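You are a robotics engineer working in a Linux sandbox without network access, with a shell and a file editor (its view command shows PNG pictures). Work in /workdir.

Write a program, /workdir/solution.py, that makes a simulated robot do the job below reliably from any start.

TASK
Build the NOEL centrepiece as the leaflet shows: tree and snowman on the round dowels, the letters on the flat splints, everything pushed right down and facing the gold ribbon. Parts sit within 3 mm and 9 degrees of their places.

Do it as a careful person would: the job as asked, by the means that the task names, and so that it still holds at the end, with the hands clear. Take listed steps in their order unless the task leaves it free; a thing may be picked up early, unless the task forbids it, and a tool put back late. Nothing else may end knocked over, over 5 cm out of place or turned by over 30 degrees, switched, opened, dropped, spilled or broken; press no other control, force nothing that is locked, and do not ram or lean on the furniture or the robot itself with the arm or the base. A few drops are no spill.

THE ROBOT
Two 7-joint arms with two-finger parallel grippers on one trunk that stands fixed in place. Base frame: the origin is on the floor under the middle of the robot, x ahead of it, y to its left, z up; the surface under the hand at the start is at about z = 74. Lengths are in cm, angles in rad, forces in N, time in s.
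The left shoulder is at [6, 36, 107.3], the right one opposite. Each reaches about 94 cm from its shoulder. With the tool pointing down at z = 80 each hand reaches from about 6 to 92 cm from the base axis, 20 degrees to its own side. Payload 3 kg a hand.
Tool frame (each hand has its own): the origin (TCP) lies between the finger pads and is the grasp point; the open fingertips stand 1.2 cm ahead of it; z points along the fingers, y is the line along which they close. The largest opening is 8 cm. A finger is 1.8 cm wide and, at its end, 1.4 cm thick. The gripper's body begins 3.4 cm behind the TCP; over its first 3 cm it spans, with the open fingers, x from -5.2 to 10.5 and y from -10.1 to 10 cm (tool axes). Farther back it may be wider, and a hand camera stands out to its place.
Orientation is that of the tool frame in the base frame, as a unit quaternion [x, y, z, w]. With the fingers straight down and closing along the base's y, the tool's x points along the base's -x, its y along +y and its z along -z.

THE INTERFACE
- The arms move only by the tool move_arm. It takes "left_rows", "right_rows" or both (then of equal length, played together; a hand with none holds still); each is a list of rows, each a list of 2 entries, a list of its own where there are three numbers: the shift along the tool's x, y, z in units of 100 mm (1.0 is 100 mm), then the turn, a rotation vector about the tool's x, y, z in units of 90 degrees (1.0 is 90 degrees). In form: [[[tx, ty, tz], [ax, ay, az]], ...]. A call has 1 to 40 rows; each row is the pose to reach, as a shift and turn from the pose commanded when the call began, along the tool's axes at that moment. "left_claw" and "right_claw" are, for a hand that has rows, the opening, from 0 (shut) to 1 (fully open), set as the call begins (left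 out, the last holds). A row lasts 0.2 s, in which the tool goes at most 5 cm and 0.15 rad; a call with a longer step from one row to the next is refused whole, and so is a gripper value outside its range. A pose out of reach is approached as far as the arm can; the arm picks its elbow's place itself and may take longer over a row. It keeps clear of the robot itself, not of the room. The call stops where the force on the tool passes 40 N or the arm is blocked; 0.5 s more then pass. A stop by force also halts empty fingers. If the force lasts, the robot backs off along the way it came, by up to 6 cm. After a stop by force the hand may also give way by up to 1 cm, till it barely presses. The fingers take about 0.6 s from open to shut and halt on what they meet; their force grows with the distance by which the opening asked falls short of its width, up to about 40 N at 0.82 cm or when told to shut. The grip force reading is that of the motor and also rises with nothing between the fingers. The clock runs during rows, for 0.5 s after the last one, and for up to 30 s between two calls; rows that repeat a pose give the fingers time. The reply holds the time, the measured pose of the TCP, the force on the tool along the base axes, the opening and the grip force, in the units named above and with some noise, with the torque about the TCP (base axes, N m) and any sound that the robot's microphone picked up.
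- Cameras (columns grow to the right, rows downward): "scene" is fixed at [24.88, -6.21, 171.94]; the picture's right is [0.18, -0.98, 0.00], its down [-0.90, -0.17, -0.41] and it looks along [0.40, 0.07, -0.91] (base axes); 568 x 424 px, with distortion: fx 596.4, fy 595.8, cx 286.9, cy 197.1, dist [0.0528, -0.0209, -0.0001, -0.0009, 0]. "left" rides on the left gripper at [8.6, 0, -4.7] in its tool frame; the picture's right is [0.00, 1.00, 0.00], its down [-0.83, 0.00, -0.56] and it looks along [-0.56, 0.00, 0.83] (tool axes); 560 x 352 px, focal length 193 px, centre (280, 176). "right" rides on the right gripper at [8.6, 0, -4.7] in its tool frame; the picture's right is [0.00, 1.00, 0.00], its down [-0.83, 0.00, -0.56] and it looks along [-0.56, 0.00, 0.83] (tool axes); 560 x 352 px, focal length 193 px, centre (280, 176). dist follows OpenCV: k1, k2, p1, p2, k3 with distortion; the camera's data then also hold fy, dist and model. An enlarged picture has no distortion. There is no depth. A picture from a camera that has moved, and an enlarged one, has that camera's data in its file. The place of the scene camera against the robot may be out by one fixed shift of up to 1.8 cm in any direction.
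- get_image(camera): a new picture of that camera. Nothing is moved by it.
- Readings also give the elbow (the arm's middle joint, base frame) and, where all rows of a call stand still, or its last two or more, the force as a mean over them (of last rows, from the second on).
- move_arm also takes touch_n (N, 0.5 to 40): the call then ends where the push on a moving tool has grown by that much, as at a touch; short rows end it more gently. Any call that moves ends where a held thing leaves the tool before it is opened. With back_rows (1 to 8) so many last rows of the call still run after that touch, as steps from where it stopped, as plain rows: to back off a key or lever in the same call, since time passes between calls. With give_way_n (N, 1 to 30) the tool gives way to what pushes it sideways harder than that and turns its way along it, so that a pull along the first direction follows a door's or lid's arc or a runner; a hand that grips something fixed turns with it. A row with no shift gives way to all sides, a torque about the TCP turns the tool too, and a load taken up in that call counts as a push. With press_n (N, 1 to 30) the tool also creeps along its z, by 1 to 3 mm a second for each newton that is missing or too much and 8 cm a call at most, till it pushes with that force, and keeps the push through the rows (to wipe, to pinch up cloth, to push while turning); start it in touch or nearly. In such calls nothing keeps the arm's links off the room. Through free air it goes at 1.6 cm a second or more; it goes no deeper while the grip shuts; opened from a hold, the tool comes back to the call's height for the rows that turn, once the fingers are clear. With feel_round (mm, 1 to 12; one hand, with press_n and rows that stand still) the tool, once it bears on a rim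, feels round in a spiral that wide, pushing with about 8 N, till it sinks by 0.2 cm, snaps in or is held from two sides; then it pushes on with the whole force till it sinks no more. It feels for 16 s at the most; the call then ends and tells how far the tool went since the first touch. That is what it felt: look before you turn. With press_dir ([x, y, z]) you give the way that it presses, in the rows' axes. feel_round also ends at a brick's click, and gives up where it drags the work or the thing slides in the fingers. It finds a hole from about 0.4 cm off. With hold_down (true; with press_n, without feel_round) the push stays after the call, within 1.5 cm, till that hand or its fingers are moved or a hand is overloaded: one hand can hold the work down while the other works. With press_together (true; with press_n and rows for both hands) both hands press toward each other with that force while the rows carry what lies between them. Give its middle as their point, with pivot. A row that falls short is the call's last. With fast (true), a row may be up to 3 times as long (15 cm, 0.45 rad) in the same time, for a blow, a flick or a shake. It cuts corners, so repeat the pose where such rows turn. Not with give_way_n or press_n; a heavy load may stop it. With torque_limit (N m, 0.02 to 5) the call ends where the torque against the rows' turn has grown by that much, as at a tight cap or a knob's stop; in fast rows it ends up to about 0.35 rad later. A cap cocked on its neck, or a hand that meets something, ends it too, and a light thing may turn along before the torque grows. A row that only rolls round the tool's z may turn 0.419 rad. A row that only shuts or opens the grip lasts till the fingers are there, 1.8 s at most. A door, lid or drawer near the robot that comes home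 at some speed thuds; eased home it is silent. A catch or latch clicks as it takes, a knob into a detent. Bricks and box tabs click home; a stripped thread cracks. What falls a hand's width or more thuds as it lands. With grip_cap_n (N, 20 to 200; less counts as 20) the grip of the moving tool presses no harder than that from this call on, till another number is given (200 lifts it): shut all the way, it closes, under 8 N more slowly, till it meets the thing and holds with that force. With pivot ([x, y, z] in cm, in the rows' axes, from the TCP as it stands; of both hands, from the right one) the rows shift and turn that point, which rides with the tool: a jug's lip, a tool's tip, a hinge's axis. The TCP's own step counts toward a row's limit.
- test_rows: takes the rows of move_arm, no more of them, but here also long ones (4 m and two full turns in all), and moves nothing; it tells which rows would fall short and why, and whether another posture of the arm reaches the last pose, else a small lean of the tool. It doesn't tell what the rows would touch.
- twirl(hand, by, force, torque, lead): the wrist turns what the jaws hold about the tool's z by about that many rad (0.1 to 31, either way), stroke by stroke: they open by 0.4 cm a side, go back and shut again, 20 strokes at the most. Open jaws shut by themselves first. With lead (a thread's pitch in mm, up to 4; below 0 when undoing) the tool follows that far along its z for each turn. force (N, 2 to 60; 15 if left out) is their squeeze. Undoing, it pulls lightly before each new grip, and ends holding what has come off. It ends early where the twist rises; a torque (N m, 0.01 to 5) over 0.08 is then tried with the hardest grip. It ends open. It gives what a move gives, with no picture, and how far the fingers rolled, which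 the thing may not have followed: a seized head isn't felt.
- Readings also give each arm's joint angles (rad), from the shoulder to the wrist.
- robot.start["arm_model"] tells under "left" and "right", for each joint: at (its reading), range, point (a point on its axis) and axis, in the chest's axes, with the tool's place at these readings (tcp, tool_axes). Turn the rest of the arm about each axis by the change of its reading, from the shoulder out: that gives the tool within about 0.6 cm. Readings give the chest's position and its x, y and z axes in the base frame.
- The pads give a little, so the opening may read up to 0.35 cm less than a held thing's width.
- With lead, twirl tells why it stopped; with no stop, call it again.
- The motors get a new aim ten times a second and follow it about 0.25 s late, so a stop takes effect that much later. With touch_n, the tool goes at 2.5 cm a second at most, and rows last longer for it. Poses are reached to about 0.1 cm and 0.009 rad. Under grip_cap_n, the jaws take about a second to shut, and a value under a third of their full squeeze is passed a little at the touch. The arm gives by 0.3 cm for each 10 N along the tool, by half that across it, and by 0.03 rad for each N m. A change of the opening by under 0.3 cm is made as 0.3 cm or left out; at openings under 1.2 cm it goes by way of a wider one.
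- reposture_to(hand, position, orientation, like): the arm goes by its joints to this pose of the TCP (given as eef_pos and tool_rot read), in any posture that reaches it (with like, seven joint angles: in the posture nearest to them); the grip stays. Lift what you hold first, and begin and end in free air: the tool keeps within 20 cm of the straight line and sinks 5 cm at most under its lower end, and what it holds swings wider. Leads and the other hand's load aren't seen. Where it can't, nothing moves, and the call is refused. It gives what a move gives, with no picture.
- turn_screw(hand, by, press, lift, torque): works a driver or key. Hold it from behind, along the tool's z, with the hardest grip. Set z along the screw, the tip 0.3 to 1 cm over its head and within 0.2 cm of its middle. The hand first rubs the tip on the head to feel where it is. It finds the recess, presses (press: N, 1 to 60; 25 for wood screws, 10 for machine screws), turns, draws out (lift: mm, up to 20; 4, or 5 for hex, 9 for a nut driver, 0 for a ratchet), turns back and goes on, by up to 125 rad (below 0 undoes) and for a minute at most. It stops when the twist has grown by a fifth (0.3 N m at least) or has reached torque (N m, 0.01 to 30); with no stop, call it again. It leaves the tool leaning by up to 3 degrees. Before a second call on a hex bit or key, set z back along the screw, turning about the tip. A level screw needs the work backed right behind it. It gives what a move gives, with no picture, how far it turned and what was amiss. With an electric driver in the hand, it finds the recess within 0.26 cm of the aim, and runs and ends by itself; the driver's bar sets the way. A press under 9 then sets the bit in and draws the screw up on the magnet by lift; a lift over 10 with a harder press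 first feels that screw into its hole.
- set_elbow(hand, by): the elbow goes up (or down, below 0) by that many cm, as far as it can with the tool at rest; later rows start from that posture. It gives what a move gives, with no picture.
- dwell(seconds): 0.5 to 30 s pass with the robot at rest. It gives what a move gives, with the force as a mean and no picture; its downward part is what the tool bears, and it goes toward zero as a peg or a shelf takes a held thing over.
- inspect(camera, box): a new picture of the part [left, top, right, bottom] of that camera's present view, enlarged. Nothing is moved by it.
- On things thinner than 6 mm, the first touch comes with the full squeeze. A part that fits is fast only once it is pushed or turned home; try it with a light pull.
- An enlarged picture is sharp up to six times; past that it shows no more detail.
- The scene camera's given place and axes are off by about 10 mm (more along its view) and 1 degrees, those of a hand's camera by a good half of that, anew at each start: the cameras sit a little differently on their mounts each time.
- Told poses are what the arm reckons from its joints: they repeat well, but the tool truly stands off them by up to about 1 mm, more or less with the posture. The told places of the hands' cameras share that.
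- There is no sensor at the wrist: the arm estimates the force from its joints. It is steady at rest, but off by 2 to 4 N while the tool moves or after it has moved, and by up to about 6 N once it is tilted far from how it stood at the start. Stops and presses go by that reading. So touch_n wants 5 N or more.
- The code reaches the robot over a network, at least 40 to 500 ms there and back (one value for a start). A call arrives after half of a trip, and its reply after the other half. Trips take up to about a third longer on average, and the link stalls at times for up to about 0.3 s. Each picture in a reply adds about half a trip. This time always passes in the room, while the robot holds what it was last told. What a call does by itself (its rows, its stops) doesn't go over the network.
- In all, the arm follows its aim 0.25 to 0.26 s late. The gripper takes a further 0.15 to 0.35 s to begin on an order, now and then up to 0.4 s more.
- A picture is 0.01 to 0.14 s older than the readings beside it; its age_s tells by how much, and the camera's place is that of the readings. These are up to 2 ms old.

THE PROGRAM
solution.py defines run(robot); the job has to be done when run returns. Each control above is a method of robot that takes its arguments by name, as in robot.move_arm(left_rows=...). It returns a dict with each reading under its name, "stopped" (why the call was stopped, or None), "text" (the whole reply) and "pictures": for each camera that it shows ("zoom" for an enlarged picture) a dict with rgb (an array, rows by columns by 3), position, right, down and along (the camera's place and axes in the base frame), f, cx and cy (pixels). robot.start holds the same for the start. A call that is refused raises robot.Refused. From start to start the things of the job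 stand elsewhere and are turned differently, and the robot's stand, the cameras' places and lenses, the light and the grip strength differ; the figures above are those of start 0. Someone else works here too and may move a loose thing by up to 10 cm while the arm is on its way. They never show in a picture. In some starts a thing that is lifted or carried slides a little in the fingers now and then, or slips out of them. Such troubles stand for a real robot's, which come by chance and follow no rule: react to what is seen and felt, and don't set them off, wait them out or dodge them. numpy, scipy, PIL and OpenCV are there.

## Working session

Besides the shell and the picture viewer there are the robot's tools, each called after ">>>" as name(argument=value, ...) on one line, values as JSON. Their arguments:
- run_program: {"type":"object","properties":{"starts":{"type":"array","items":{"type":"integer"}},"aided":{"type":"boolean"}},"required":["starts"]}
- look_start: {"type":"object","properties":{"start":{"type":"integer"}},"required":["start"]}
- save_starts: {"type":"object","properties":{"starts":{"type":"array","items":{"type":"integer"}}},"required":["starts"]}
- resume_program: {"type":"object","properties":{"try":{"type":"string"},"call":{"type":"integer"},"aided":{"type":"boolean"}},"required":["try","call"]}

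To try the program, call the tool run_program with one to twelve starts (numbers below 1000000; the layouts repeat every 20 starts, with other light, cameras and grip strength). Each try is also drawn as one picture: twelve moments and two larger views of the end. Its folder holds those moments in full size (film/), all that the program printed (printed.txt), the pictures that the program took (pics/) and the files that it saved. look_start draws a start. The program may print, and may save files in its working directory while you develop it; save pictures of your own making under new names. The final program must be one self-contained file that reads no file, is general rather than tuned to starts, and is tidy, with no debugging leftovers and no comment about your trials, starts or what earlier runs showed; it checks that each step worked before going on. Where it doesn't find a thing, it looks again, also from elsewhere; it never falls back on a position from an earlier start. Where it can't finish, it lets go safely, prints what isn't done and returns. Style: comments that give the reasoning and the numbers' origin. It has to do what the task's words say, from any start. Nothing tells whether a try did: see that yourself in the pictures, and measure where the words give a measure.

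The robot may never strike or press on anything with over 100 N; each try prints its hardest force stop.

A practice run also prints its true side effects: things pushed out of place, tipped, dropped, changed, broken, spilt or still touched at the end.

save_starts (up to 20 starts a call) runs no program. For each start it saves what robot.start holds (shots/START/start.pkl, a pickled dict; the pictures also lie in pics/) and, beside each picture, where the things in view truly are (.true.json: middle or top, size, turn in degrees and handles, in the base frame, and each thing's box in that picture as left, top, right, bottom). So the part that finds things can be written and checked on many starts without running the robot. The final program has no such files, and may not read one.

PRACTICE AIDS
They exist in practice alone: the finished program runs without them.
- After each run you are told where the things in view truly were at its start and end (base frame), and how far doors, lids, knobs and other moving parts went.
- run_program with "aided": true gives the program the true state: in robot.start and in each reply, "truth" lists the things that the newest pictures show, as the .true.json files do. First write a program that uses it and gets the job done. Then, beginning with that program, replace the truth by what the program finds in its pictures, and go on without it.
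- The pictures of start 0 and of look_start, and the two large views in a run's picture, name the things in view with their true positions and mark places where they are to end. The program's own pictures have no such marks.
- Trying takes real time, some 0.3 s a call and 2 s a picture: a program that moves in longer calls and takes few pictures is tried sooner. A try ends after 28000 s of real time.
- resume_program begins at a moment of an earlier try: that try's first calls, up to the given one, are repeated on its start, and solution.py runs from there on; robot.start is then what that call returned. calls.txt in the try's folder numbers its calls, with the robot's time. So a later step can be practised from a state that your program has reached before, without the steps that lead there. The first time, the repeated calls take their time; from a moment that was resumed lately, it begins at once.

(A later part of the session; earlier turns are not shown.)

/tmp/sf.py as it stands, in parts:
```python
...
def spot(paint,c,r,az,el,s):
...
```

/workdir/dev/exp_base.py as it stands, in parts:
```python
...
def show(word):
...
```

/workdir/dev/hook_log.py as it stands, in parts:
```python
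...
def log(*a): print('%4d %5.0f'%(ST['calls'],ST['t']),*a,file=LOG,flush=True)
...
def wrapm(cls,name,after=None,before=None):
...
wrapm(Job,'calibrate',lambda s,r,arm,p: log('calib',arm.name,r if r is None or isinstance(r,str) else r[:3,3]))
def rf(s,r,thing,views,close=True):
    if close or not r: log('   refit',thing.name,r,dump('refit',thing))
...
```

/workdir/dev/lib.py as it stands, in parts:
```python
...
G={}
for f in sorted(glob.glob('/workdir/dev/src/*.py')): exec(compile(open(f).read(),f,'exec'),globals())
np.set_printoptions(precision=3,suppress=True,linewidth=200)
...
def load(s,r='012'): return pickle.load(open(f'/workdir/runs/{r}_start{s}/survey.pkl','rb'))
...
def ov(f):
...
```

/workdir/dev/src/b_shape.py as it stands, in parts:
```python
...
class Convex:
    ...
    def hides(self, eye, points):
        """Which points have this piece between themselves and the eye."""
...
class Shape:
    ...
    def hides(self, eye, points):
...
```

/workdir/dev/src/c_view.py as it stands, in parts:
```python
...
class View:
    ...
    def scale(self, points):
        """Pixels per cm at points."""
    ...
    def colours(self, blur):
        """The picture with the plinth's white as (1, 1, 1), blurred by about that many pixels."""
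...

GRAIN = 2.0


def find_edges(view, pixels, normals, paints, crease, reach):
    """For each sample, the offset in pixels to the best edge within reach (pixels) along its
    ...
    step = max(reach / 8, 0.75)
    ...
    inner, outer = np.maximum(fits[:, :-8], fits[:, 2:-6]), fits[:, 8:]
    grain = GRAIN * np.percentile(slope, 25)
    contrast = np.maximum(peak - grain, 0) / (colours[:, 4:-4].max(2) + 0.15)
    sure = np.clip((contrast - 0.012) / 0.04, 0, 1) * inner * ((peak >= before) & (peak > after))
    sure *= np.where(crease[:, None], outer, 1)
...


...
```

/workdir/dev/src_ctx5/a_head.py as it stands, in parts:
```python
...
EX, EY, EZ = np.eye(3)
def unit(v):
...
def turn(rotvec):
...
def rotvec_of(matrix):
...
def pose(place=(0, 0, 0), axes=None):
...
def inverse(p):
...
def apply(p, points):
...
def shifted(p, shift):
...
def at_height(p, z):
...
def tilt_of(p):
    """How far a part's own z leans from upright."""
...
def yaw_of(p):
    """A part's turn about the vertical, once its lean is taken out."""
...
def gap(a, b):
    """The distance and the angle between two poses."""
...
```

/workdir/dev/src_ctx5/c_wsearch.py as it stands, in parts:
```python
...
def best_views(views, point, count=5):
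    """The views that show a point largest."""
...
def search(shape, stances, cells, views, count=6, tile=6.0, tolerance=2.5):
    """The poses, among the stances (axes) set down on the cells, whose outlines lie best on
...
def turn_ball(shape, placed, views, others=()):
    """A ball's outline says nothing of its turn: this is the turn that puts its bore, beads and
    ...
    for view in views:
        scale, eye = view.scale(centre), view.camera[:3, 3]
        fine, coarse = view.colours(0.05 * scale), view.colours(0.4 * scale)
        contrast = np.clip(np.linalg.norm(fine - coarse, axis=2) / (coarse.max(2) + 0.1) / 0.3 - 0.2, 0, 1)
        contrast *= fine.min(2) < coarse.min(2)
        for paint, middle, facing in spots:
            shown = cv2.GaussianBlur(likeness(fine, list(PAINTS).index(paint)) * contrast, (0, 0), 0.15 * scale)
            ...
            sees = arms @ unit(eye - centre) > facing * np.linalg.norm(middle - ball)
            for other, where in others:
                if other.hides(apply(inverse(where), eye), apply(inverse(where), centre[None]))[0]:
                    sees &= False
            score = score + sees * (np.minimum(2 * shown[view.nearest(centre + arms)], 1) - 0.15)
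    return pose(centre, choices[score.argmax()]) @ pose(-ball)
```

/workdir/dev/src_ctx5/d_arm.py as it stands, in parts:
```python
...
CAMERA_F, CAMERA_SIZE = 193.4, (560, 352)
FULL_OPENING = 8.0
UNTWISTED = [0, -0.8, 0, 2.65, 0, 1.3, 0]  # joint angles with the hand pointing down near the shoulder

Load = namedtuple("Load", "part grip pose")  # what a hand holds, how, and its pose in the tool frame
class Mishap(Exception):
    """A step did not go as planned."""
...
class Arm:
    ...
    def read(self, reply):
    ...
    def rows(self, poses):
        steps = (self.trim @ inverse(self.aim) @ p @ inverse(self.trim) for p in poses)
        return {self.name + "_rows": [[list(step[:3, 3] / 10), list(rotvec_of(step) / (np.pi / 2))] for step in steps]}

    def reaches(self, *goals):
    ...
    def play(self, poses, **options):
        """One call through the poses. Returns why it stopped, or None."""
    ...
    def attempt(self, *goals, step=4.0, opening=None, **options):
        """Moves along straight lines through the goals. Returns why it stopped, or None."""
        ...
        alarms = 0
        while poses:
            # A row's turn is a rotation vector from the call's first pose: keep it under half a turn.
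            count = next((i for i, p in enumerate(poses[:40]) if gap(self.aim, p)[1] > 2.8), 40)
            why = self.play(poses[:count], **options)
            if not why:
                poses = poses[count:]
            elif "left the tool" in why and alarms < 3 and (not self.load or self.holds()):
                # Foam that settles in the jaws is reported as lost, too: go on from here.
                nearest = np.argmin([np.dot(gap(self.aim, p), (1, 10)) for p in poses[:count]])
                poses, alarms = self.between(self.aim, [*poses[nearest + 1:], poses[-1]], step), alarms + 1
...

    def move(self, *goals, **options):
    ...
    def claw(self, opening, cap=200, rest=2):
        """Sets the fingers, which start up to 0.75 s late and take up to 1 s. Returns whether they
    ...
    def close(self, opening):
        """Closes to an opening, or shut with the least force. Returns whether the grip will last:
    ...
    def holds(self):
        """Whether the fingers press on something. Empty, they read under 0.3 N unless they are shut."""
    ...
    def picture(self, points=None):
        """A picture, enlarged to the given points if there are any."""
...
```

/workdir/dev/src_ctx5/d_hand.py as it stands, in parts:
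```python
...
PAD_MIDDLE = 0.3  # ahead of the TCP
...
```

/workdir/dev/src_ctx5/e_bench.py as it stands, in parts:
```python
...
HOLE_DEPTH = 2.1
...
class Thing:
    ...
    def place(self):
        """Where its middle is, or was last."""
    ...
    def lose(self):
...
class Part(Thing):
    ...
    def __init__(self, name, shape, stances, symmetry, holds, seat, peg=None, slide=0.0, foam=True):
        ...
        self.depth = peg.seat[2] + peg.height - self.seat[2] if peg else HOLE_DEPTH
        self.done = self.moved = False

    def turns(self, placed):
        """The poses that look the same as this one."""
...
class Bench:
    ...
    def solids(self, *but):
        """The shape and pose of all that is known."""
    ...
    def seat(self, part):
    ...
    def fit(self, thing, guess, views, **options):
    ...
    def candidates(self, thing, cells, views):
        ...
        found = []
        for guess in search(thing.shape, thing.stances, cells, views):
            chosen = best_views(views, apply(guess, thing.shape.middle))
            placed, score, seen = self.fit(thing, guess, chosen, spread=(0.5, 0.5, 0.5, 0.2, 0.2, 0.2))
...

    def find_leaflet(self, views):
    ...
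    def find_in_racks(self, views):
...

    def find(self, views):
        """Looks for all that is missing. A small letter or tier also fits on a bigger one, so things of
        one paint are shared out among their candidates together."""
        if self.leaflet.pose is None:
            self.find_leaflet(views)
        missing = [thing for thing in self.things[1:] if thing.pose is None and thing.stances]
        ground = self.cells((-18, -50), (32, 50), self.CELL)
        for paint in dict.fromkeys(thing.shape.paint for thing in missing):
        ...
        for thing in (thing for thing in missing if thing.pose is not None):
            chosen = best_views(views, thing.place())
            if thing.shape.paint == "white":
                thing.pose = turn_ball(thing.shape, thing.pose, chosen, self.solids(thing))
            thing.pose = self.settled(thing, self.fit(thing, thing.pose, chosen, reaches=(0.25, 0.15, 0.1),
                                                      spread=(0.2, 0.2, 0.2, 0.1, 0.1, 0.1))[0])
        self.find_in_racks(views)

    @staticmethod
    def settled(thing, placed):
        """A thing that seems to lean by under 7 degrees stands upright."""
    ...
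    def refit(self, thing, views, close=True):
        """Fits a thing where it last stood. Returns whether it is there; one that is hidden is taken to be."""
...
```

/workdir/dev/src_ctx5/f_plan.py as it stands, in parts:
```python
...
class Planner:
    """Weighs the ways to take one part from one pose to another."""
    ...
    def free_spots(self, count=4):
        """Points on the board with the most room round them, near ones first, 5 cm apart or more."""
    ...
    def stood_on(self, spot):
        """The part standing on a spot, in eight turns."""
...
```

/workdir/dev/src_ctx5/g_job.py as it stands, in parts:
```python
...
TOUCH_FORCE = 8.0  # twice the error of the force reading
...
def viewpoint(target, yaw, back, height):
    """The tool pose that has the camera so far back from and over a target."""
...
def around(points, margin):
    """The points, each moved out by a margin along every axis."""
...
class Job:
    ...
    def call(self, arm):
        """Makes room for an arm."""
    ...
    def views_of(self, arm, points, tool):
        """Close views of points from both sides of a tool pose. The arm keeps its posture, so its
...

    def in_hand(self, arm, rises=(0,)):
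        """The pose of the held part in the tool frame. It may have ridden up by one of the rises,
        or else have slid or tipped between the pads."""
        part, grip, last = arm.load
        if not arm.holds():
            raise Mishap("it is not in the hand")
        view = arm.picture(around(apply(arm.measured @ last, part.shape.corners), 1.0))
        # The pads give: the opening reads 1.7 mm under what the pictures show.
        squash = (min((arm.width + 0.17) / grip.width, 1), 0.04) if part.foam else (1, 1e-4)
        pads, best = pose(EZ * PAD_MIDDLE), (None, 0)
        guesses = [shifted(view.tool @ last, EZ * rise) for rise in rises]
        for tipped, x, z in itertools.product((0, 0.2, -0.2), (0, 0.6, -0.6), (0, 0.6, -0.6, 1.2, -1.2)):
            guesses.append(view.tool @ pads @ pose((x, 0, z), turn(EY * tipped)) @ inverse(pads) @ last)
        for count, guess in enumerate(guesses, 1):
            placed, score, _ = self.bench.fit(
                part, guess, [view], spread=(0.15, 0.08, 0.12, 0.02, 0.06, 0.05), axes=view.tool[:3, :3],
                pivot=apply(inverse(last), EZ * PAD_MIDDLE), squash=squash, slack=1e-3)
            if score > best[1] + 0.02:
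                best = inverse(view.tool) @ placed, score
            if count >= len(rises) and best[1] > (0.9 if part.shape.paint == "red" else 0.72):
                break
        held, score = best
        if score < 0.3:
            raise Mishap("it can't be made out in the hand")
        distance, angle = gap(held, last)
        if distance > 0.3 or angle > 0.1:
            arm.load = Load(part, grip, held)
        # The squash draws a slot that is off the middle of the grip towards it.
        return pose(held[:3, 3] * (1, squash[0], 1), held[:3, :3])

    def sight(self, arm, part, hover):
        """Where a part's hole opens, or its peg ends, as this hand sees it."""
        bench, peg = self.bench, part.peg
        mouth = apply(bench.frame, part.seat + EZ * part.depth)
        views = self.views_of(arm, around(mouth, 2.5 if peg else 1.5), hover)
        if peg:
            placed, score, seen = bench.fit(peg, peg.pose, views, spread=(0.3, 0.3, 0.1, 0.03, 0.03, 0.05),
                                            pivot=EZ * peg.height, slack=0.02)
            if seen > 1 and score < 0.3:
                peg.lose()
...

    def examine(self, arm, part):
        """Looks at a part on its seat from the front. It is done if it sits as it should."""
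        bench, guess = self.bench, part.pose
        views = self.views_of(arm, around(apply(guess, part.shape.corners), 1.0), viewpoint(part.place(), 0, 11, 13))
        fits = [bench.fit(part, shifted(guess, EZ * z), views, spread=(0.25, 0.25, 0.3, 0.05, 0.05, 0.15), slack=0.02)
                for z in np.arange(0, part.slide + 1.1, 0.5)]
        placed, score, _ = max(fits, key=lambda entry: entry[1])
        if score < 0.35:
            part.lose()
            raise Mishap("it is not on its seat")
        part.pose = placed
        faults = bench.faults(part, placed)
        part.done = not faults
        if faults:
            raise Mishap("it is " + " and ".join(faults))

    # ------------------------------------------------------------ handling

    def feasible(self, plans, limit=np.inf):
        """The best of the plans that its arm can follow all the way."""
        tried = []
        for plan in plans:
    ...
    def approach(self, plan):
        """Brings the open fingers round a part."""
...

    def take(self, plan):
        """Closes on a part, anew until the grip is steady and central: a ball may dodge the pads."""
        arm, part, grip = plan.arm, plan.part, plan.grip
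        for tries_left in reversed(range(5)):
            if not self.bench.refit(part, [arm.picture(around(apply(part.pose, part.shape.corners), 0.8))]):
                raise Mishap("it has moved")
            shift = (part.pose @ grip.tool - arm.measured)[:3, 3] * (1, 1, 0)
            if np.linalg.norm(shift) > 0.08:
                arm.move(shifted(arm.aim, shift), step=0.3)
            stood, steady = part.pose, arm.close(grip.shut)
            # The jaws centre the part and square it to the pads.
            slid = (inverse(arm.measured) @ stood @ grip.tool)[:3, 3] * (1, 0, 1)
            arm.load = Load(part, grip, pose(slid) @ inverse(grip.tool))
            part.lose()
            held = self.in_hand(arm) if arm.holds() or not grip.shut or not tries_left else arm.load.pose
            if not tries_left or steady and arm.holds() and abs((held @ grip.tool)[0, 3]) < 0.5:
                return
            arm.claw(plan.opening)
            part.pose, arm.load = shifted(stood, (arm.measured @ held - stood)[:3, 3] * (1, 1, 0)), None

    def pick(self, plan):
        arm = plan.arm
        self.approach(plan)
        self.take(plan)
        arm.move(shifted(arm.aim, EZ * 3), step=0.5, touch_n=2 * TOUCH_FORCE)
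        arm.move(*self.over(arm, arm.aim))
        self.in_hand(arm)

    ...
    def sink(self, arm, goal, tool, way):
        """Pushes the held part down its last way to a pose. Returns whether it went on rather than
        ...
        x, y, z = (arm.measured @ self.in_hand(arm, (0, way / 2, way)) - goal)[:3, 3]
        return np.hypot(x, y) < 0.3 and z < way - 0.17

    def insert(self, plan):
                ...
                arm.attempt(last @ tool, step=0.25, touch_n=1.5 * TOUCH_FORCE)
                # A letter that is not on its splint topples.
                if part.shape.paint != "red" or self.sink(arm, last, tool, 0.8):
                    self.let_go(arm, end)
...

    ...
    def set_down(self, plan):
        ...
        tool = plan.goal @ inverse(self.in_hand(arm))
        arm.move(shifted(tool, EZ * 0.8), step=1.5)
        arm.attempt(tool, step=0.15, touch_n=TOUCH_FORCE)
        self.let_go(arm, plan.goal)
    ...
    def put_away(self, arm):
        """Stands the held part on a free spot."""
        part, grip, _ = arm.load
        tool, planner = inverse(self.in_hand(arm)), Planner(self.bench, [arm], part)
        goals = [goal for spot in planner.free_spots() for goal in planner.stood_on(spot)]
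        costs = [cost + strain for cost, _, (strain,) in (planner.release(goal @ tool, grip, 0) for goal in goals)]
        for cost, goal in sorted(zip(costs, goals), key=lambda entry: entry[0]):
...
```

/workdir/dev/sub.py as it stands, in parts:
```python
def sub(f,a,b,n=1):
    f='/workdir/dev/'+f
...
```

```bash
cd /workdir/dev; python3 - <<'E'
from sub import sub
sub('src/c_view.py','''    grain = GRAIN * np.percentile(slope, 25)
    contrast = np.maximum(peak - grain, 0) / (colours[:, 4:-4].max(2) + 0.15)
    sure = np.clip((contrast - 0.012) / 0.04, 0, 1) *''','''    grain = 2.2 * np.percentile(slope, 25)  # most of each line is plain
    contrast = np.maximum(peak - grain, 0) / (colours[:, 4:-4].max(2) + 0.15)
    sure = np.clip((contrast - 0.005) / 0.035, 0, 1) *''')
sub('src/c_view.py','''GRAIN = 2.0


''','')
E
time python3 evalfit.py; cd ../runs/035_start25;  python3 ../../dev/mont.py -c 2 -s 0.8 ov/109*.jpg ov/118*.jpg ov/131*.jpg ov/10[1248]*.jpg
```

```text
body    exam   true 0.68 0.77 0.79 0.81 | false 0.14 0.12 0.12 0.12
body    hand   true 0.36 0.77 0.80 0.85 0.85 0.85 0.85 0.87 | false 0.47 0.25 0.24 0.22
body    refit  true 0.73 0.82 0.83 0.83 0.84 0.84 0.85 0.86 | false 0.39 0.34 0.29 0.28
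dowel   exam   true 0.05 0.95 0.95 0.95 0.96 | false 0.53 0.47 0.39 0.27
dowel   hand   true 0.83 0.89 0.92 0.94 0.95 0.95 0.98 0.98 | false 0.87 0.66 0.64 0.51
dowel   peg    true 0.93 0.96 0.96 0.97 0.97 0.98 0.98 0.99 | false 0.73 0.72 0.61 0.32
dowel   refit  true 0.81 0.87 0.88 0.88 0.89 0.91 0.93 0.94 | false 0.82 0.75 0.70 0.59
hat     exam   true 0.05 0.88 0.91 | false 0.24 0.14 0.13 0.12
hat     hand   true 0.84 0.85 0.86 0.88 0.89 0.91 0.93 0.94 | false 0.44 0.37 0.27 0.26
hat     refit  true 0.00 0.06 0.14 0.88 0.89 0.90 0.95 0.97 | false 0.29 0.22 0.18 0.18
head    exam   true 0.86 0.87 0.87 0.89 | false 0.23 0.22 0.18 0.15
head    hand   true 0.17 0.67 0.79 0.86 0.87 0.87 0.87 0.89 | false 0.29 0.26 0.23 0.22
head    refit  true 0.70 0.76 0.77 0.83 0.83 0.87 0.87 0.89 | false 0.26 0.26 0.24 0.24
letter  exam   true 0.96 | false 0.20 0.12 0.11
letter  hand   true 0.92 0.94 0.94 0.96 0.96 0.97 0.97 0.99 | false 0.66 0.49 0.41 0.31
letter  refit  true 0.93 0.97 0.98 0.99 0.99 0.99 0.99 1.00 | false 0.43 0.40 0.37 0.30
splint  exam   true 0.64 0.87 0.89 0.92 0.92 0.93 | false 0.32 0.28 0.15 0.07
splint  hand   true 0.45 0.86 0.92 0.92 0.95 0.97 0.98 0.99 | false 0.63 0.57 0.37 0.25
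splint  peg    true 0.70 0.82 0.83 0.89 0.92 0.92 0.94 0.95 | false 0.24 0.19 0.13 0.08
splint  refit  true 0.58 0.69 0.82 0.85 0.88 0.89 0.91 0.97 | false 0.43 0.43 0.40 0.30
star    exam   true 0.78 0.88 0.89 | false 0.14 0.14 0.12 0.12
star    hand   true 0.71 0.72 0.73 0.75 0.75 0.75 0.81 0.86 | false 0.28 0.19 0.19 0.18
star    refit  true 0.78 0.82 0.86 0.87 0.88 0.89 | false 0.39 0.37 0.35 0.28
tier    exam   true 0.76 0.78 0.81 0.81 0.83 0.87 0.87 0.89 | false 0.31 0.29 0.23 0.23
tier    hand   true 0.87 0.88 0.88 0.89 0.90 0.92 0.92 0.93 | false 0.27 0.22 0.22 0.21
tier    refit  true 0.90 0.92 0.92 0.93 0.93 0.97 0.98 0.98 | false 0.28 0.24 0.22 0.19
real	0m32.388s
user	0m31.111s
sys	0m0.656s
```

View /tmp/m.png

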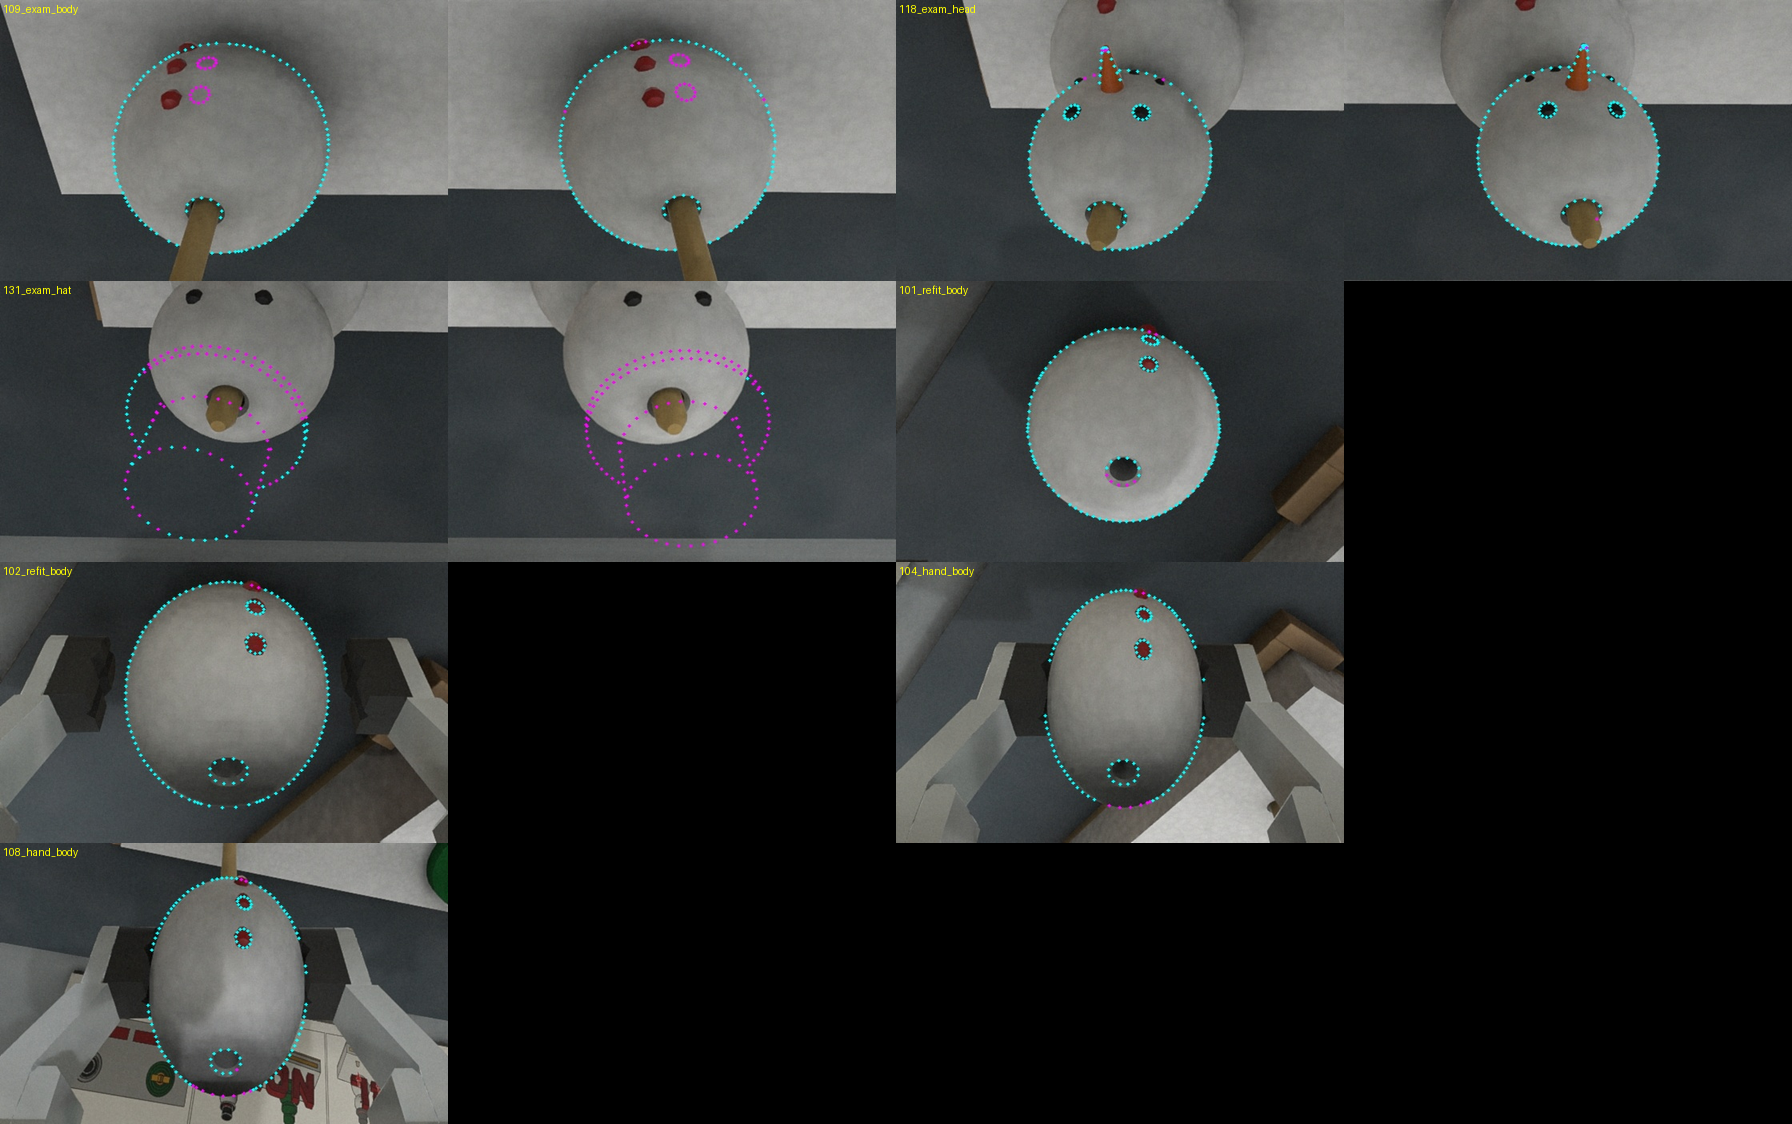

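```bash
cd /workdir; awk '$1>=860 && $1<=870' runs/035_start25/log.txt | cut -c1-220; grep -h "   test" runs/035_start2[25]/log.txt | awk '{$1="";$2="";print}' | cut -c1-70 | sed 's/row [0-9]*//; s/short by.*//' | sort | uniq -c | sort -rn | head; sed -n 855,870p runs/035_start25/calls.txt | cut -c1-200; grep -c . runs/035_start25/calls.txt
```

```text
 861  1029    hand w 2.16 N 22.2 rel [-0.46  0.02  0.07] [-0.1  2.9 -0.3] [147] sc 0.83 seen 11 n 3 z 87.69 F [-0.4 -0.3  0.3]
 861  1029    sink 0.55 True foot [-0.01 -0.   -0.09]
 862  1031    let go w 2.16 22.1 F [ 0.1 -0.6  2.3] foot [-0.05 -0.02 -0.11]
 867  1036    test right row 7: joint 2, 7 at its end (1 is at the shoulder); short by 0.1 cm and 1.012 rad; another posture of the arm
 868  1036    test right row 7: joint 2, 7 at its end (1 is at the shoulder); short by 0.2 cm and 1.117 rad; another posture of the arm
 868  1036   examine the hat  [148] sc 0.00 seen 0
 868  1036   MISHAP examine it is not on its seat
 868  1036   MISHAP insert it is not on its seat
     14   test right : joint 2, 7 at its end (1 is at the shoulder); shor
     11   test right : joint 7 at its end (1 is at the shoulder); short b
      6   test left : joint 2, 7 at its end (1 is at the shoulder); short
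      5   test left : joint 7 at its end (1 is at the shoulder); short b
      2   test left : the arm would meet the robot's body; 
      2   test left : joint 7 at its end (1 is at the shoulder); 
      1   test right : joint 7 at its end (1 is at the shoulder); short 
855 1022.6 s move_arm
856 1022.8 s inspect
857 1024.8 s move_arm
858 1024.9 s inspect
859 1026.2 s move_arm
860 1029.4 s move_arm
861 1029.6 s inspect
862 1031.0 s move_arm
863 1032.6 s move_arm
864 1033.7 s dwell
865 1034.9 s dwell
866 1036.5 s move_arm
867 1036.7 s test_rows
868 1036.8 s test_rows
869 1038.1 s move_arm
870 1039.4 s move_arm
1247
```

```bash
cd /workdir/dev; python3 - <<'E'
from sub import sub
sub('src/d_arm.py','''        steps = (self.trim @ inverse(self.aim) @ p @ inverse(self.trim) for p in poses)
        return {self.name + "_rows": [[list(step[:3, 3] / 10), list(rotvec_of(step) / (np.pi / 2))] for step in steps]}
''','''        rows, turned = [], np.zeros(3)
        for step in (self.trim @ inverse(self.aim) @ p @ inverse(self.trim) for p in poses):
            # Past half a turn, the rotation vector has to run on rather than flip.
            short = rotvec_of(step)
            turned = min((short, short - 2 * np.pi * unit(short)), key=lambda v: np.linalg.norm(v - turned))
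            rows.append([list(step[:3, 3] / 10), list(turned / (np.pi / 2))])
        return {self.name + "_rows": rows}
''')
sub('src/d_arm.py','''            # A row's turn is a rotation vector from the call's first pose: keep it under half a turn.
            count = next((i for i, p in enumerate(poses[:40]) if gap(self.aim, p)[1] > 2.8), 40)
            why = self.play(poses[:count], **options)
            if not why:
                poses = poses[count:]''','''            why = self.play(poses[:MOST_ROWS], **options)
            if not why:
                poses = poses[MOST_ROWS:]''')
sub('src/d_arm.py','''for p in poses[:count]])''','''for p in poses[:MOST_ROWS]])''')
sub('src/d_arm.py','''FULL_OPENING = 8.0
''','''FULL_OPENING, MOST_ROWS = 8.0, 40
''')

f='src/g_job.py'
s=open('/workdir/dev/'+f).read()
a=s.index('    def in_hand('); b=s.index('    def sight(')
s=s[:a]+'''    def in_hand(self, arm, rises=(0,)):
        """The pose of the held part in the tool frame. It may have ridden up by one of the rises,
        or else have slid or turned between the pads."""
        part, grip, last = arm.load
        if not arm.holds():
            raise Mishap("it is not in the hand")
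        view = arm.picture(around(apply(arm.measured @ last, part.shape.corners), 1.0))
        # The pads give: the opening reads 1.7 mm under what the pictures show. A rigid part gets the
        # same leeway in its width, or the blur of its edges would pass for a change of distance.
        squash = min((arm.width + 0.17) / grip.width, 1) if part.foam else 1
        pads = pose(EZ * PAD_MIDDLE)
        turns = [EY * 0, EY * 0.2, EY * -0.2] + [EZ * 0.25, EZ * -0.25] * (part.shape.paint == "white")
        guesses = [shifted(view.tool @ last, EZ * rise) for rise in rises]
        for turned, x, z in itertools.product(turns, (0, 0.6, -0.6), (0, 0.6, -0.6, 1.2, -1.2)):
            guesses.append(view.tool @ pads @ pose((x, 0, z), turn(turned)) @ inverse(pads) @ last)
        held, best, full = last, 0, None
        for count, guess in enumerate(guesses, 1):
            placed, score, seen = self.bench.fit(
                part, guess, [view], spread=(0.15, 0.08, 0.12, 0.02, 0.06, 0.05), axes=view.tool[:3, :3],
                pivot=apply(inverse(last), EZ * PAD_MIDDLE), squash=(squash, 0.04), slack=1e-3)
            full = full or seen
            if full < 2.5 * part.shape.radius:  # its neighbours hide it
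                break
            # A pose that hides the part behind the fingers has few edges to get wrong.
            merit = score * min(1.2 * seen / full, 1) - 0.06 * (count > len(rises))
            if merit > best + 0.01:
                held, best = inverse(view.tool) @ placed, merit
            if count >= len(rises) and best > (0.88 if part.shape.paint in ("red", "wood") else 0.72):
                break
        else:
            if best < 0.3:
                raise Mishap("it can't be made out in the hand")
        distance, angle = gap(held, last)
        if distance > 0.3 or angle > 0.1:
            arm.load = Load(part, grip, held)
        # The squash draws a slot that is off the middle of the grip towards it.
        return pose(held[:3, 3] * (1, squash, 1), held[:3, :3])

'''+s[b:]
a=s.index('    def examine('); b=s.index('    # ------------------------------------------------------------ handling')
s=s[:a]+'''    def examine(self, arm, part):
        """Looks at a part on its seat from the front. It is done if it sits as it should."""
        bench, guess = self.bench, part.pose
        for looker, yaw in itertools.product(sorted(self.arms, key=lambda other: other is not arm), (0, 0.6, -0.6)):
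            self.call(looker)
            views = self.views_of(looker, around(apply(guess, part.shape.corners), 1.0), viewpoint(part.place(), yaw, 11, 13))
            if len(views) == 2:
                break
        fits = [bench.fit(part, shifted(guess, EZ * z), views, spread=(0.25, 0.25, 0.3, 0.05, 0.05, 0.15), slack=0.02)
                for z in np.arange(0, part.slide + 1.1, 0.5)]
        placed, score, _ = max(fits, key=lambda entry: entry[1])
        if score < 0.35:
            part.lose()
            raise Mishap("it is not on its seat")
        part.pose = bench.refined(part, placed, views)
        faults = bench.faults(part, part.pose)
        part.done = not faults
        if faults:
            raise Mishap("it is " + " and ".join(faults))

'''+s[b:]
a=s.index('    def take('); b=s.index('    def pick(')
s=s[:a]+'''    def take(self, plan):
        """Closes on a part, anew until the grip is steady and central: a ball may dodge the pads."""
        arm, part, grip = plan.arm, plan.part, plan.grip
        shut = grip.shut
        for tries_left in reversed(range(5 if shut else 1)):
            if not self.bench.refit(part, [arm.picture(around(apply(part.pose, part.shape.corners), 0.8))]):
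                raise Mishap("it has moved")
            shift = (part.pose @ grip.tool - arm.measured)[:3, 3] * (1, 1, 0)
            if np.linalg.norm(shift) > 0.08:
                arm.move(shifted(arm.aim, shift), step=0.3)
            stood, steady = part.pose, arm.close(shut)
            # The jaws centre the part and square it to the pads.
            slid = (inverse(arm.measured) @ stood @ grip.tool)[:3, 3] * (1, 0, 1)
            arm.load = Load(part, grip, pose(slid) @ inverse(grip.tool))
            part.lose()
            held = self.in_hand(arm) if arm.holds() or not tries_left else arm.load.pose
            if not tries_left or steady and arm.holds() and abs((held @ grip.tool)[0, 3]) < 0.5:
                return
            # Fingers that the foam holds off by over 1 mm hunt: ask for less squash.
            if arm.width > shut + 0.05:
                shut = min(shut + 0.15 * (grip.width - grip.shut), grip.width - 0.22)
            arm.claw(plan.opening)
            part.pose, arm.load = shifted(stood, (arm.measured @ held - stood)[:3, 3] * (1, 1, 0)), None

'''+s[b:]
open('/workdir/dev/'+f,'w').write(s)
sub(f,'''        return np.hypot(x, y) < 0.3 and z < way - 0.17
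''','''        return z < way - 0.17 and (np.hypot(x, y) < 0.3 or not arm.load.part.peg)
''')
sub(f,'''                # A letter that is not on its splint topples.
                if part.shape.paint != "red" or self.sink(arm, last, tool, 0.8):''','''                # What is not well on a short peg, or well in its hole, would topple.
                if part.depth > HOLE_DEPTH or self.sink(arm, last, tool, min(part.depth - 0.25, 0.8)):''')
sub(f,'''        """Stands the held part on a free spot."""
        part, grip, _ = arm.load
        tool, planner = inverse(self.in_hand(arm)), Planner(self.bench, [arm], part)
        goals = [goal for spot in planner.free_spots() for goal in planner.stood_on(spot)]
''','''        """Puts the held part back where it came from, or stands it on a free spot."""
        part, grip, _ = arm.load
        tool, planner = inverse(self.in_hand(arm)), Planner(self.bench, [arm], part)
        goals = [part.origin] + [goal for spot in planner.free_spots() for goal in planner.stood_on(spot) if part.stances]
''')
sub(f,'''        self.approach(plan)
        self.take(plan)
''','''        self.approach(plan)
        plan.part.origin = plan.part.pose
        self.take(plan)
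''')
sub(f,'''        arm.move(shifted(tool, EZ * 0.8), step=1.5)
        arm.attempt(tool, step=0.15''','''        arm.move(at_height(tool, arm.aim[2, 3]), shifted(tool, EZ * 0.8), step=1.5, touch_n=TOUCH_FORCE)
        arm.attempt(tool, step=0.15''')
f='src/e_bench.py'
sub(f,'''        self.done = self.moved = False
''','''        self.done = self.moved = False
        self.origin = None  # where it was last picked up
''')
sub(f,'''            chosen = best_views(views, thing.place())
            if thing.shape.paint == "white":
                thing.pose = turn_ball(thing.shape, thing.pose, chosen, self.solids(thing))
            thing.pose = self.settled(thing, self.fit(thing, thing.pose, chosen, reaches=(0.25, 0.15, 0.1),
                                                      spread=(0.2, 0.2, 0.2, 0.1, 0.1, 0.1))[0])
        self.find_in_racks(views)
''','''            thing.pose = self.settled(thing, self.refined(thing, thing.pose, best_views(views, thing.place())))
        self.find_in_racks(views)

    def refined(self, thing, placed, views):
        """A pose that is nearly right, fitted closely. A ball may be turned any way."""
        guesses = [placed]
        if thing.shape.paint == "white":
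            guesses.append(turn_ball(thing.shape, placed, views, self.solids(thing)))
        fits = [self.fit(thing, guess, views, reaches=(0.25, 0.15, 0.1), spread=(0.2, 0.2, 0.2, 0.1, 0.1, 0.1), slack=0.03)
                for guess in guesses]
        return max(fits, key=lambda entry: entry[1] * entry[2])[0]
''')
sub(f,'''        for guess in search(thing.shape, thing.stances, cells, views):
''','''        for guess in search(thing.shape, thing.stances, cells, views):
''')
sub(f,'''    def find(self, views):
''','''    def find_on_seats(self, views):
        """A part that was lost sight of may be on its seat after all."""
        for part in self.parts:
            if part.pose is None and part.last_place is not None and (not part.peg or part.peg.done):
                chosen = best_views(views, apply(self.seat(part), part.shape.middle))
                fits = [self.fit(part, shifted(self.seat(part), EZ * z), chosen, spread=(0.2, 0.2, 0.3, 0.05, 0.05, 0.15))
                        for z in np.arange(0, part.depth, 0.5)]
                placed, score, seen = max(fits, key=lambda entry: entry[1])
                if score > 1.3 * self.SURE and seen > 3 * part.shape.radius:
                    part.pose = self.refined(part, placed, chosen)

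    def find(self, views):
''')
sub(f,'''            self.find_leaflet(views)
''','''            self.find_leaflet(views)
        self.find_on_seats(views)
''')
E
grep -n "def dump" -A3 hook_log.py | head -5; python3 - <<'E'
import sys; sys.path.insert(0,'/workdir/dev')
from lib import *
d=ov(glob.glob('/workdir/runs/035_start25/ov/109*.pkl')[0]); b=d['bench']
import time; t=time.time()
X=b.refined(d['part'],d['X'],d['views']); print(np.degrees(yaw_of(X)),np.degrees(tilt_of(X)),time.time()-t)
for f in glob.glob('/workdir/runs/0[23][56]_start*/ov/*exam*.pkl'):
    d=ov(f)
    if d['views'] and d['part'].shape.paint in('white','wood','red','gold'):
        X=d['bench'].refined(d['part'],d['X'],d['views']); print(f[14:-4],np.degrees([yaw_of(d['X']),yaw_of(X),tilt_of(d['X']),tilt_of(X)]).round(1),X[:3,3]-d['X'][:3,3])
E
```

```text
34:def dump(tag,thing):
35-    F=[f for f in FITS if f[0] is thing]
36-    if not F: return ''
37-    thing,guess,views,o,(X,sc,seen),others=max(F,key=lambda f:f[4][1]); ST['n']+=1
0.14050721869500404 0.3437352262515956 0.3921077251434326
035_start22/ov/122_exam_star [-179.9 -179.9    0.1    0.1] [-0.002  0.     0.002]
035_start22/ov/155_exam_head [0.9 0.9 1.  1.1] [-0.012 -0.002  0.009]
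035_start22/ov/131_exam_body [-0.7 -0.7  0.3  0.3] [-0.004  0.001  0.004]
035_start22/ov/067_exam_snowman_dowel [-45.4 -45.5   0.1   0. ] [ 0.006 -0.001 -0.011]
035_start22/ov/023_exam_tree_dowel [-30.6 -30.7   1.7   1.7] [-0.003  0.001  0.   ]
035_start22/ov/172_exam_O_splint [-0.2 -0.2  0.1  0.4] [-0.009 -0.001 -0.01 ]
035_start22/ov/153_exam_head [-8.2 -8.2  0.3  0.5] [-0.019  0.004  0.016]
035_start22/ov/184_exam_N_splint [-0.1 -0.1  0.7  1.5] [ 0.025 -0.031 -0.006]
035_start23/ov/011_exam_tree_dowel [-15.2 -15.3   2.3   2.9] [-0.115 -0.08   0.009]
035_start25/ov/100_exam_star [-179.6 -179.6    0.1    0.1] [-0.01   0.     0.014]
035_start25/ov/109_exam_body [0.6 0.1 0.3 0.3] [-0.001  0.001  0.005]
035_start25/ov/034_exam_snowman_dowel [-27.7 -27.6   2.    2. ] [-0.002 -0.001  0.001]
035_start25/ov/118_exam_head [0.2 0.2 0.6 0.7] [-0.005 -0.     0.003]
035_start25/ov/023_exam_tree_dowel [-29.4 -29.3   0.2   0.3] [-0.005 -0.001 -0.   ]
026_start4/ov/028_exam_head [1.4 1.4 0.5 0.5] [-0.008 -0.001  0.004]
026_start4/ov/018_exam_body [5.1 5.1 0.5 0.5] [-0.    -0.002  0.003]
026_start4/ov/078_exam_L_splint [0.8 1.  0.2 0.3] [-0.013  0.005  0.002]
026_start4/ov/060_exam_N_splint [0.4 0.4 0.2 0.2] [-0.003 -0.003  0.003]
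026_start4/ov/069_exam_E_splint [-1.1 -1.3  0.4  0. ] [-0.017 -0.    -0.008]
026_start4/ov/127_exam_N [0.7 0.7 0.2 0.2] [ 0.002 -0.001 -0.002]
026_start4/ov/051_exam_O_splint [-1.3 -1.2  0.1  0.5] [-0.008 -0.003 -0.014]
025_start4/ov/023_exam_body [-0.1  0.4  2.3  0.8] [-0.01  -0.066  0.035]
025_start4/ov/009_exam_star [-0.7 -0.7  0.1  0.1] [-0.002  0.     0.001]
```

```bash
cd /workdir/dev; python3 - <<'E'
from lib import *
d=ov(glob.glob('/workdir/runs/035_start25/ov/109*.pkl')[0]); b=d['bench']; p=d['part']
Y=turn_ball(p.shape,d['X'],d['views'],b.solids(p)); print(np.degrees([yaw_of(Y),tilt_of(Y)]))
Y=turn_ball(p.shape,d['X'],d['views'],[]); print(np.degrees([yaw_of(Y),tilt_of(Y)]))
for g in (d['X'],Y):
    r=b.fit(p,g,d['views'],reaches=(0.25, 0.15, 0.1), spread=(0.2, 0.2, 0.2, 0.1, 0.1, 0.1), slack=0.03); print(np.degrees([yaw_of(r[0]),tilt_of(r[0])]),r[1:])
E
```

```text
[0. 0.]
[15.  0.]
[0.86  0.227] (np.float64(0.6769073810290486), np.float64(49.607163718372554))
[16.885  0.337] (np.float64(0.780566507209177), np.float64(49.90798299340514))
```

```bash
cd /workdir/dev; python3 - <<'E'
from sub import sub
sub('src/c_wsearch.py','''        scale, eye = view.scale(centre), view.camera[:3, 3]
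''','''        scale, eye = view.scale(centre), view.camera[:3, 3]
        front = centre + shape.pieces[0].radius * unit(eye - centre)
        if any(other.hides(apply(inverse(where), eye), apply(inverse(where), front[None]))[0] for other, where in others):
            continue
''')
sub('src/c_wsearch.py','''            for other, where in others:
                if other.hides(apply(inverse(where), eye), apply(inverse(where), centre[None]))[0]:
                    sees &= False
''','')
sub('hook_log.py',"def rf(s,r,thing,views,close=True):","wrapm(Job,'put_away',None,lambda s,a: log('PUT AWAY'))\ndef rf(s,r,thing,views,close=True):")
E
python3 - <<'E'
import sys; sys.path.insert(0,'/workdir/dev')
from lib import *
for f in glob.glob('/workdir/runs/0[23][56]_start*/ov/*exam*.pkl'):
    d=ov(f)
    if d['views'] and d['part'].shape.paint in('white',):
        X=d['bench'].refined(d['part'],d['X'],d['views']); print(f[14:-4],np.degrees([yaw_of(d['X']),yaw_of(X),tilt_of(d['X']),tilt_of(X)]).round(1),X[:3,3]-d['X'][:3,3])
E
./build.sh hook_log.py
```

```text
035_start22/ov/155_exam_head [0.9 0.9 1.  1.1] [-0.012 -0.002  0.009]
035_start22/ov/131_exam_body [-0.7 -0.7  0.3  0.3] [-0.004  0.001  0.004]
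035_start22/ov/153_exam_head [-8.2 -8.2  0.3  0.6] [-0.018  0.006  0.015]
035_start25/ov/109_exam_body [ 0.6 16.9  0.3  0.3] [-0.017 -0.002  0.005]
035_start25/ov/118_exam_head [0.2 0.2 0.6 0.7] [-0.005 -0.     0.003]
026_start4/ov/028_exam_head [1.4 1.4 0.5 0.5] [-0.008 -0.001  0.004]
026_start4/ov/018_exam_body [5.1 5.1 0.5 0.5] [-0.    -0.002  0.003]
025_start4/ov/023_exam_body [-0.1  0.4  2.3  0.8] [-0.01  -0.066  0.035]
```

>>> run_program(starts=[21,23,25,26,28,29,32,33])

```text
start 21: the simulator could not run this start; take another

start 23: the simulator could not run this start; take another

start 25: the simulator could not run this start; take another

start 26: the simulator could not run this start; take another

start 28: the simulator could not run this start; take another

start 29: the simulator could not run this start; take another

start 32: the simulator could not run this start; take another

start 33: the simulator could not run this start; take another
```

```bash
cd /workdir; ls runs | tail -12; free -m; ls -la runs/036* 2>/dev/null | head -30; df -h /workdir | tail -1
```

```text
035_start21
035_start22
035_start23
035_start25
036_start21
036_start23
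036_start25
036_start26
036_start28
036_start29
036_start32
036_start33
               total        used        free      shared  buff/cache   available
Mem:            3984         319        3737          13         104        3665
Swap:              0           0           0
runs/036_start21:
total 120
drwxr-xr-x  4 agent agent   4096 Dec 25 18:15 .
drwxr-xr-x 60 agent agent   4096 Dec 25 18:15 ..
drwxr-xr-x  2 agent agent   4096 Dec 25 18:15 .link
-rw-r--r--  1 agent agent     85 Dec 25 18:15 log.txt
drwxr-xr-x  2 agent agent   4096 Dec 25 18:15 pics
-rw-r--r--  1 agent agent      0 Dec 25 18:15 printed.txt
-rw-r--r--  1 agent agent 101497 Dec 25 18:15 solution.py

runs/036_start23:
total 120
drwxr-xr-x  4 agent agent   4096 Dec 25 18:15 .
drwxr-xr-x 60 agent agent   4096 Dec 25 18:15 ..
drwxr-xr-x  2 agent agent   4096 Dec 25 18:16 .link
-rw-r--r--  1 agent agent     85 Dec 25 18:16 log.txt
drwxr-xr-x  2 agent agent   4096 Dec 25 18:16 pics
-rw-r--r--  1 agent agent      0 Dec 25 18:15 printed.txt
-rw-r--r--  1 agent agent 101497 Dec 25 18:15 solution.py

runs/036_start25:
total 120
drwxr-xr-x  4 agent agent   4096 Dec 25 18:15 .
drwxr-xr-x 60 agent agent   4096 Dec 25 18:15 ..
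drwxr-xr-x  2 agent agent   4096 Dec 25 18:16 .link
-rw-r--r--  1 agent agent     85 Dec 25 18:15 log.txt
drwxr-xr-x  2 agent agent   4096 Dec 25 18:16 pics
-rw-r--r--  1 agent agent      0 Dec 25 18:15 printed.txt
-rw-r--r--  1 agent agent 101497 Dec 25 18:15 solution.py

/dev/vda        252G  3.5G   78G   5% /
```

```bash
cd /workdir; tail -n 3 runs/036*/log.txt runs/036*/printed.txt | cut -c1-200; ls -l --time-style=full-iso runs/036*/log.txt; ls runs/036_start21/pics | wc -l; (dmesg 2>/dev/null | tail -5); ps aux --sort=-rss | head -5 | cut -c1-150
```

```text
==> runs/036_start21/log.txt <==
  27    29 calib left [40.84  4.96 77.57]
  74    69 calib right [40.89  5.04 77.74]

==> runs/036_start23/log.txt <==
  27    27 calib left [60.78  4.97 77.58]
  74    67 calib right [60.96  5.08 77.65]

==> runs/036_start25/log.txt <==
  27    29 calib left [40.82  0.05 77.57]
  74    72 calib right [40.86 -0.1  77.68]

==> runs/036_start26/log.txt <==
  27    34 calib left [ 45.85 -10.01  77.52]
  76    97 calib right [ 45.85 -10.12  77.69]

==> runs/036_start28/log.txt <==
  27    29 calib left [50.87  5.02 77.61]
  76    83 calib right [50.88  4.99 77.6 ]

==> runs/036_start29/log.txt <==
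  27    36 calib left [45.86 -9.99 77.51]
  76   101 calib right [ 45.82 -10.    77.66]

==> runs/036_start32/log.txt <==
  27    38 calib left [50.86  5.01 77.64]
  74    97 calib right [50.97  5.01 77.68]

==> runs/036_start33/log.txt <==
  27    27 calib left [50.92 -4.97 77.61]
  76    75 calib right [50.97 -4.98 77.68]

==> runs/036_start21/printed.txt <==

==> runs/036_start23/printed.txt <==

==> runs/036_start25/printed.txt <==

==> runs/036_start26/printed.txt <==

==> runs/036_start28/printed.txt <==

==> runs/036_start29/printed.txt <==

==> runs/036_start32/printed.txt <==

==> runs/036_start33/printed.txt <==
-rw-r--r-- 1 agent agent 85 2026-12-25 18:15:46.677346124 +0000 runs/036_start21/log.txt
-rw-r--r-- 1 agent agent 85 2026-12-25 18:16:00.713346795 +0000 runs/036_start23/log.txt
-rw-r--r-- 1 agent agent 85 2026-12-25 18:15:58.921663942 +0000 runs/036_start25/log.txt
-rw-r--r-- 1 agent agent 91 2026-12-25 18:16:07.129347102 +0000 runs/036_start26/log.txt
-rw-r--r-- 1 agent agent 85 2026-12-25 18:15:49.773346272 +0000 runs/036_start28/log.txt
-rw-r--r-- 1 agent agent 88 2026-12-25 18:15:53.910682115 +0000 runs/036_start29/log.txt
-rw-r--r-- 1 agent agent 85 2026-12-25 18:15:51.517346356 +0000 runs/036_start32/log.txt
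-rw-r--r-- 1 agent agent 85 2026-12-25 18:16:02.445346878 +0000 runs/036_start33/log.txt
102
USER       PID %CPU %MEM    VSZ   RSS TTY      STAT START   TIME COMMAND
root         1  0.3  0.3  66052 13688 ?        S<Ll 14:22   0:49 /process_api --firecracker-init --addr 0.0.0.0:2024 --max-ws-buffer-size 32768 --bloc
agent    11838  0.0  0.1   7112  4200 ?        R    18:26   0:00 ps aux --sort=-rss
agent      445  0.0  0.0   6000  3464 ?        Ss   14:22   0:00 bash /dev/fd/3
```

```bash
cd /workdir/dev; cat > evalmem.py <<'E'
from lib import *
import resource,time
S=load(int(sys.argv[1]),'018'); print(S.keys())
E
python3 evalmem.py 0; cat evalsearch.py | head -40
```

```text
dict_keys(['over', 'cal', 'survey', 'truth', 'told'])
import sys,time; sys.path.insert(0,'/workdir/dev')
from shapefit import *
def survey_views(s):
    D=load(s,'018'); views=[]
    for h in ('left','right'):
        c=D['cal'][h]; g=white_gains([mkview(v,c['mount']) for v in c['views']],c['plinth'])
        for v in D['survey'][h]:
            r=v['rgb']; v=dict(v,rgb=stitch([r[:352,:560],r[:352,560:],r[352:,:560],r[352:,560:]])); views.append(mkview(v,c['mount'],g))
    return D,views
if __name__=='__main__':
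  for s in map(int,sys.argv[1:]):
    D,views=survey_views(s); P=D['cal']['left']['plinth']; T={t['name']:t for t in D['truth']}
    cell=0.3
    g=np.stack(np.meshgrid(np.arange(-18,32,cell),np.arange(-46,46,cell),indexing='ij'),-1).reshape(-1,2)
    out=np.max(np.abs(g-(3,0))-(15,38),1); pl=np.max(np.abs(g)-(6.2,12.8),1)
    cells=apply(P,np.vstack([np.c_[g,0*out-2.8][(out<1)&(pl>0)],np.c_[g,0*out-3.7][out>-1]]))
    I=np.eye(3); tilted=[I]+turns_about_z(turn(EX*0.42),8)
    for n,sh,st in [('largest green tree tier',TIERS[0],tilted),('large green tree tier',TIERS[1],tilted),('small green tree tier',TIERS[2],tilted),('smallest green tree tier',TIERS[3],tilted),('gold tree star',STAR,turns_about_z(I,12,np.pi)),('snowman body',BODY,[I]),('snowman head',HEAD,[I]),('black snowman hat',HAT,tilted),
        ('red letter n',LETTER_N,turns_about_z(I,30)),('red letter o',LETTER_O,turns_about_z(I,15,np.pi)),('red letter e',LETTER_E,turns_about_z(I,30)),('red letter l',LETTER_L,turns_about_z(I,30))]:
        t0=time.time(); c=painted_cells(sh.paint,cells,views,cell); cand=search(sh,st,c,views); t1=time.time()
        R=[]
        for X in cand:
            vs=best_views(views,apply(X,sh.middle)); X,sc,seen=fit(sh,X,vs,spread=(.5,.5,.5,.2,.2,.2))
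            R.append((sc,X,vs))
        order=np.argsort([-r[0] for r in R]); t=T.get(n)
        sc,X,vs=R[order[0]]
        if sh.paint=='white': X=turn_ball(sh,X,vs); X,sc,_=fit(sh,X,vs,reaches=(.25,.15,.1),spread=(.2,.2,.2,.1,.1,.1))
        m=apply(X,sh.middle)
        rivals=[r[0] for r in R if np.linalg.norm(apply(r[1],sh.middle)-m)>1 or (sh.paint=='red' and sh is not LETTER_O and gap(r[1],X)[1]>1)]
        print(s,n[-16:].ljust(16),'rank',order[0],'%.2f'%sc,'rival %.2f'%max(rivals,default=0),'err',(m-t['centre']).round(1) if t else m.round(1),'dyaw %4.0f tilt %2.0f/%s'%(np.degrees(wrap(yaw_of(X)-np.radians(t['yaw']+90))) if t else 0,np.degrees(tilt_of(X)),t and t['tilt']),'t %.1f %.1f'%(t1-t0,time.time()-t1))
```

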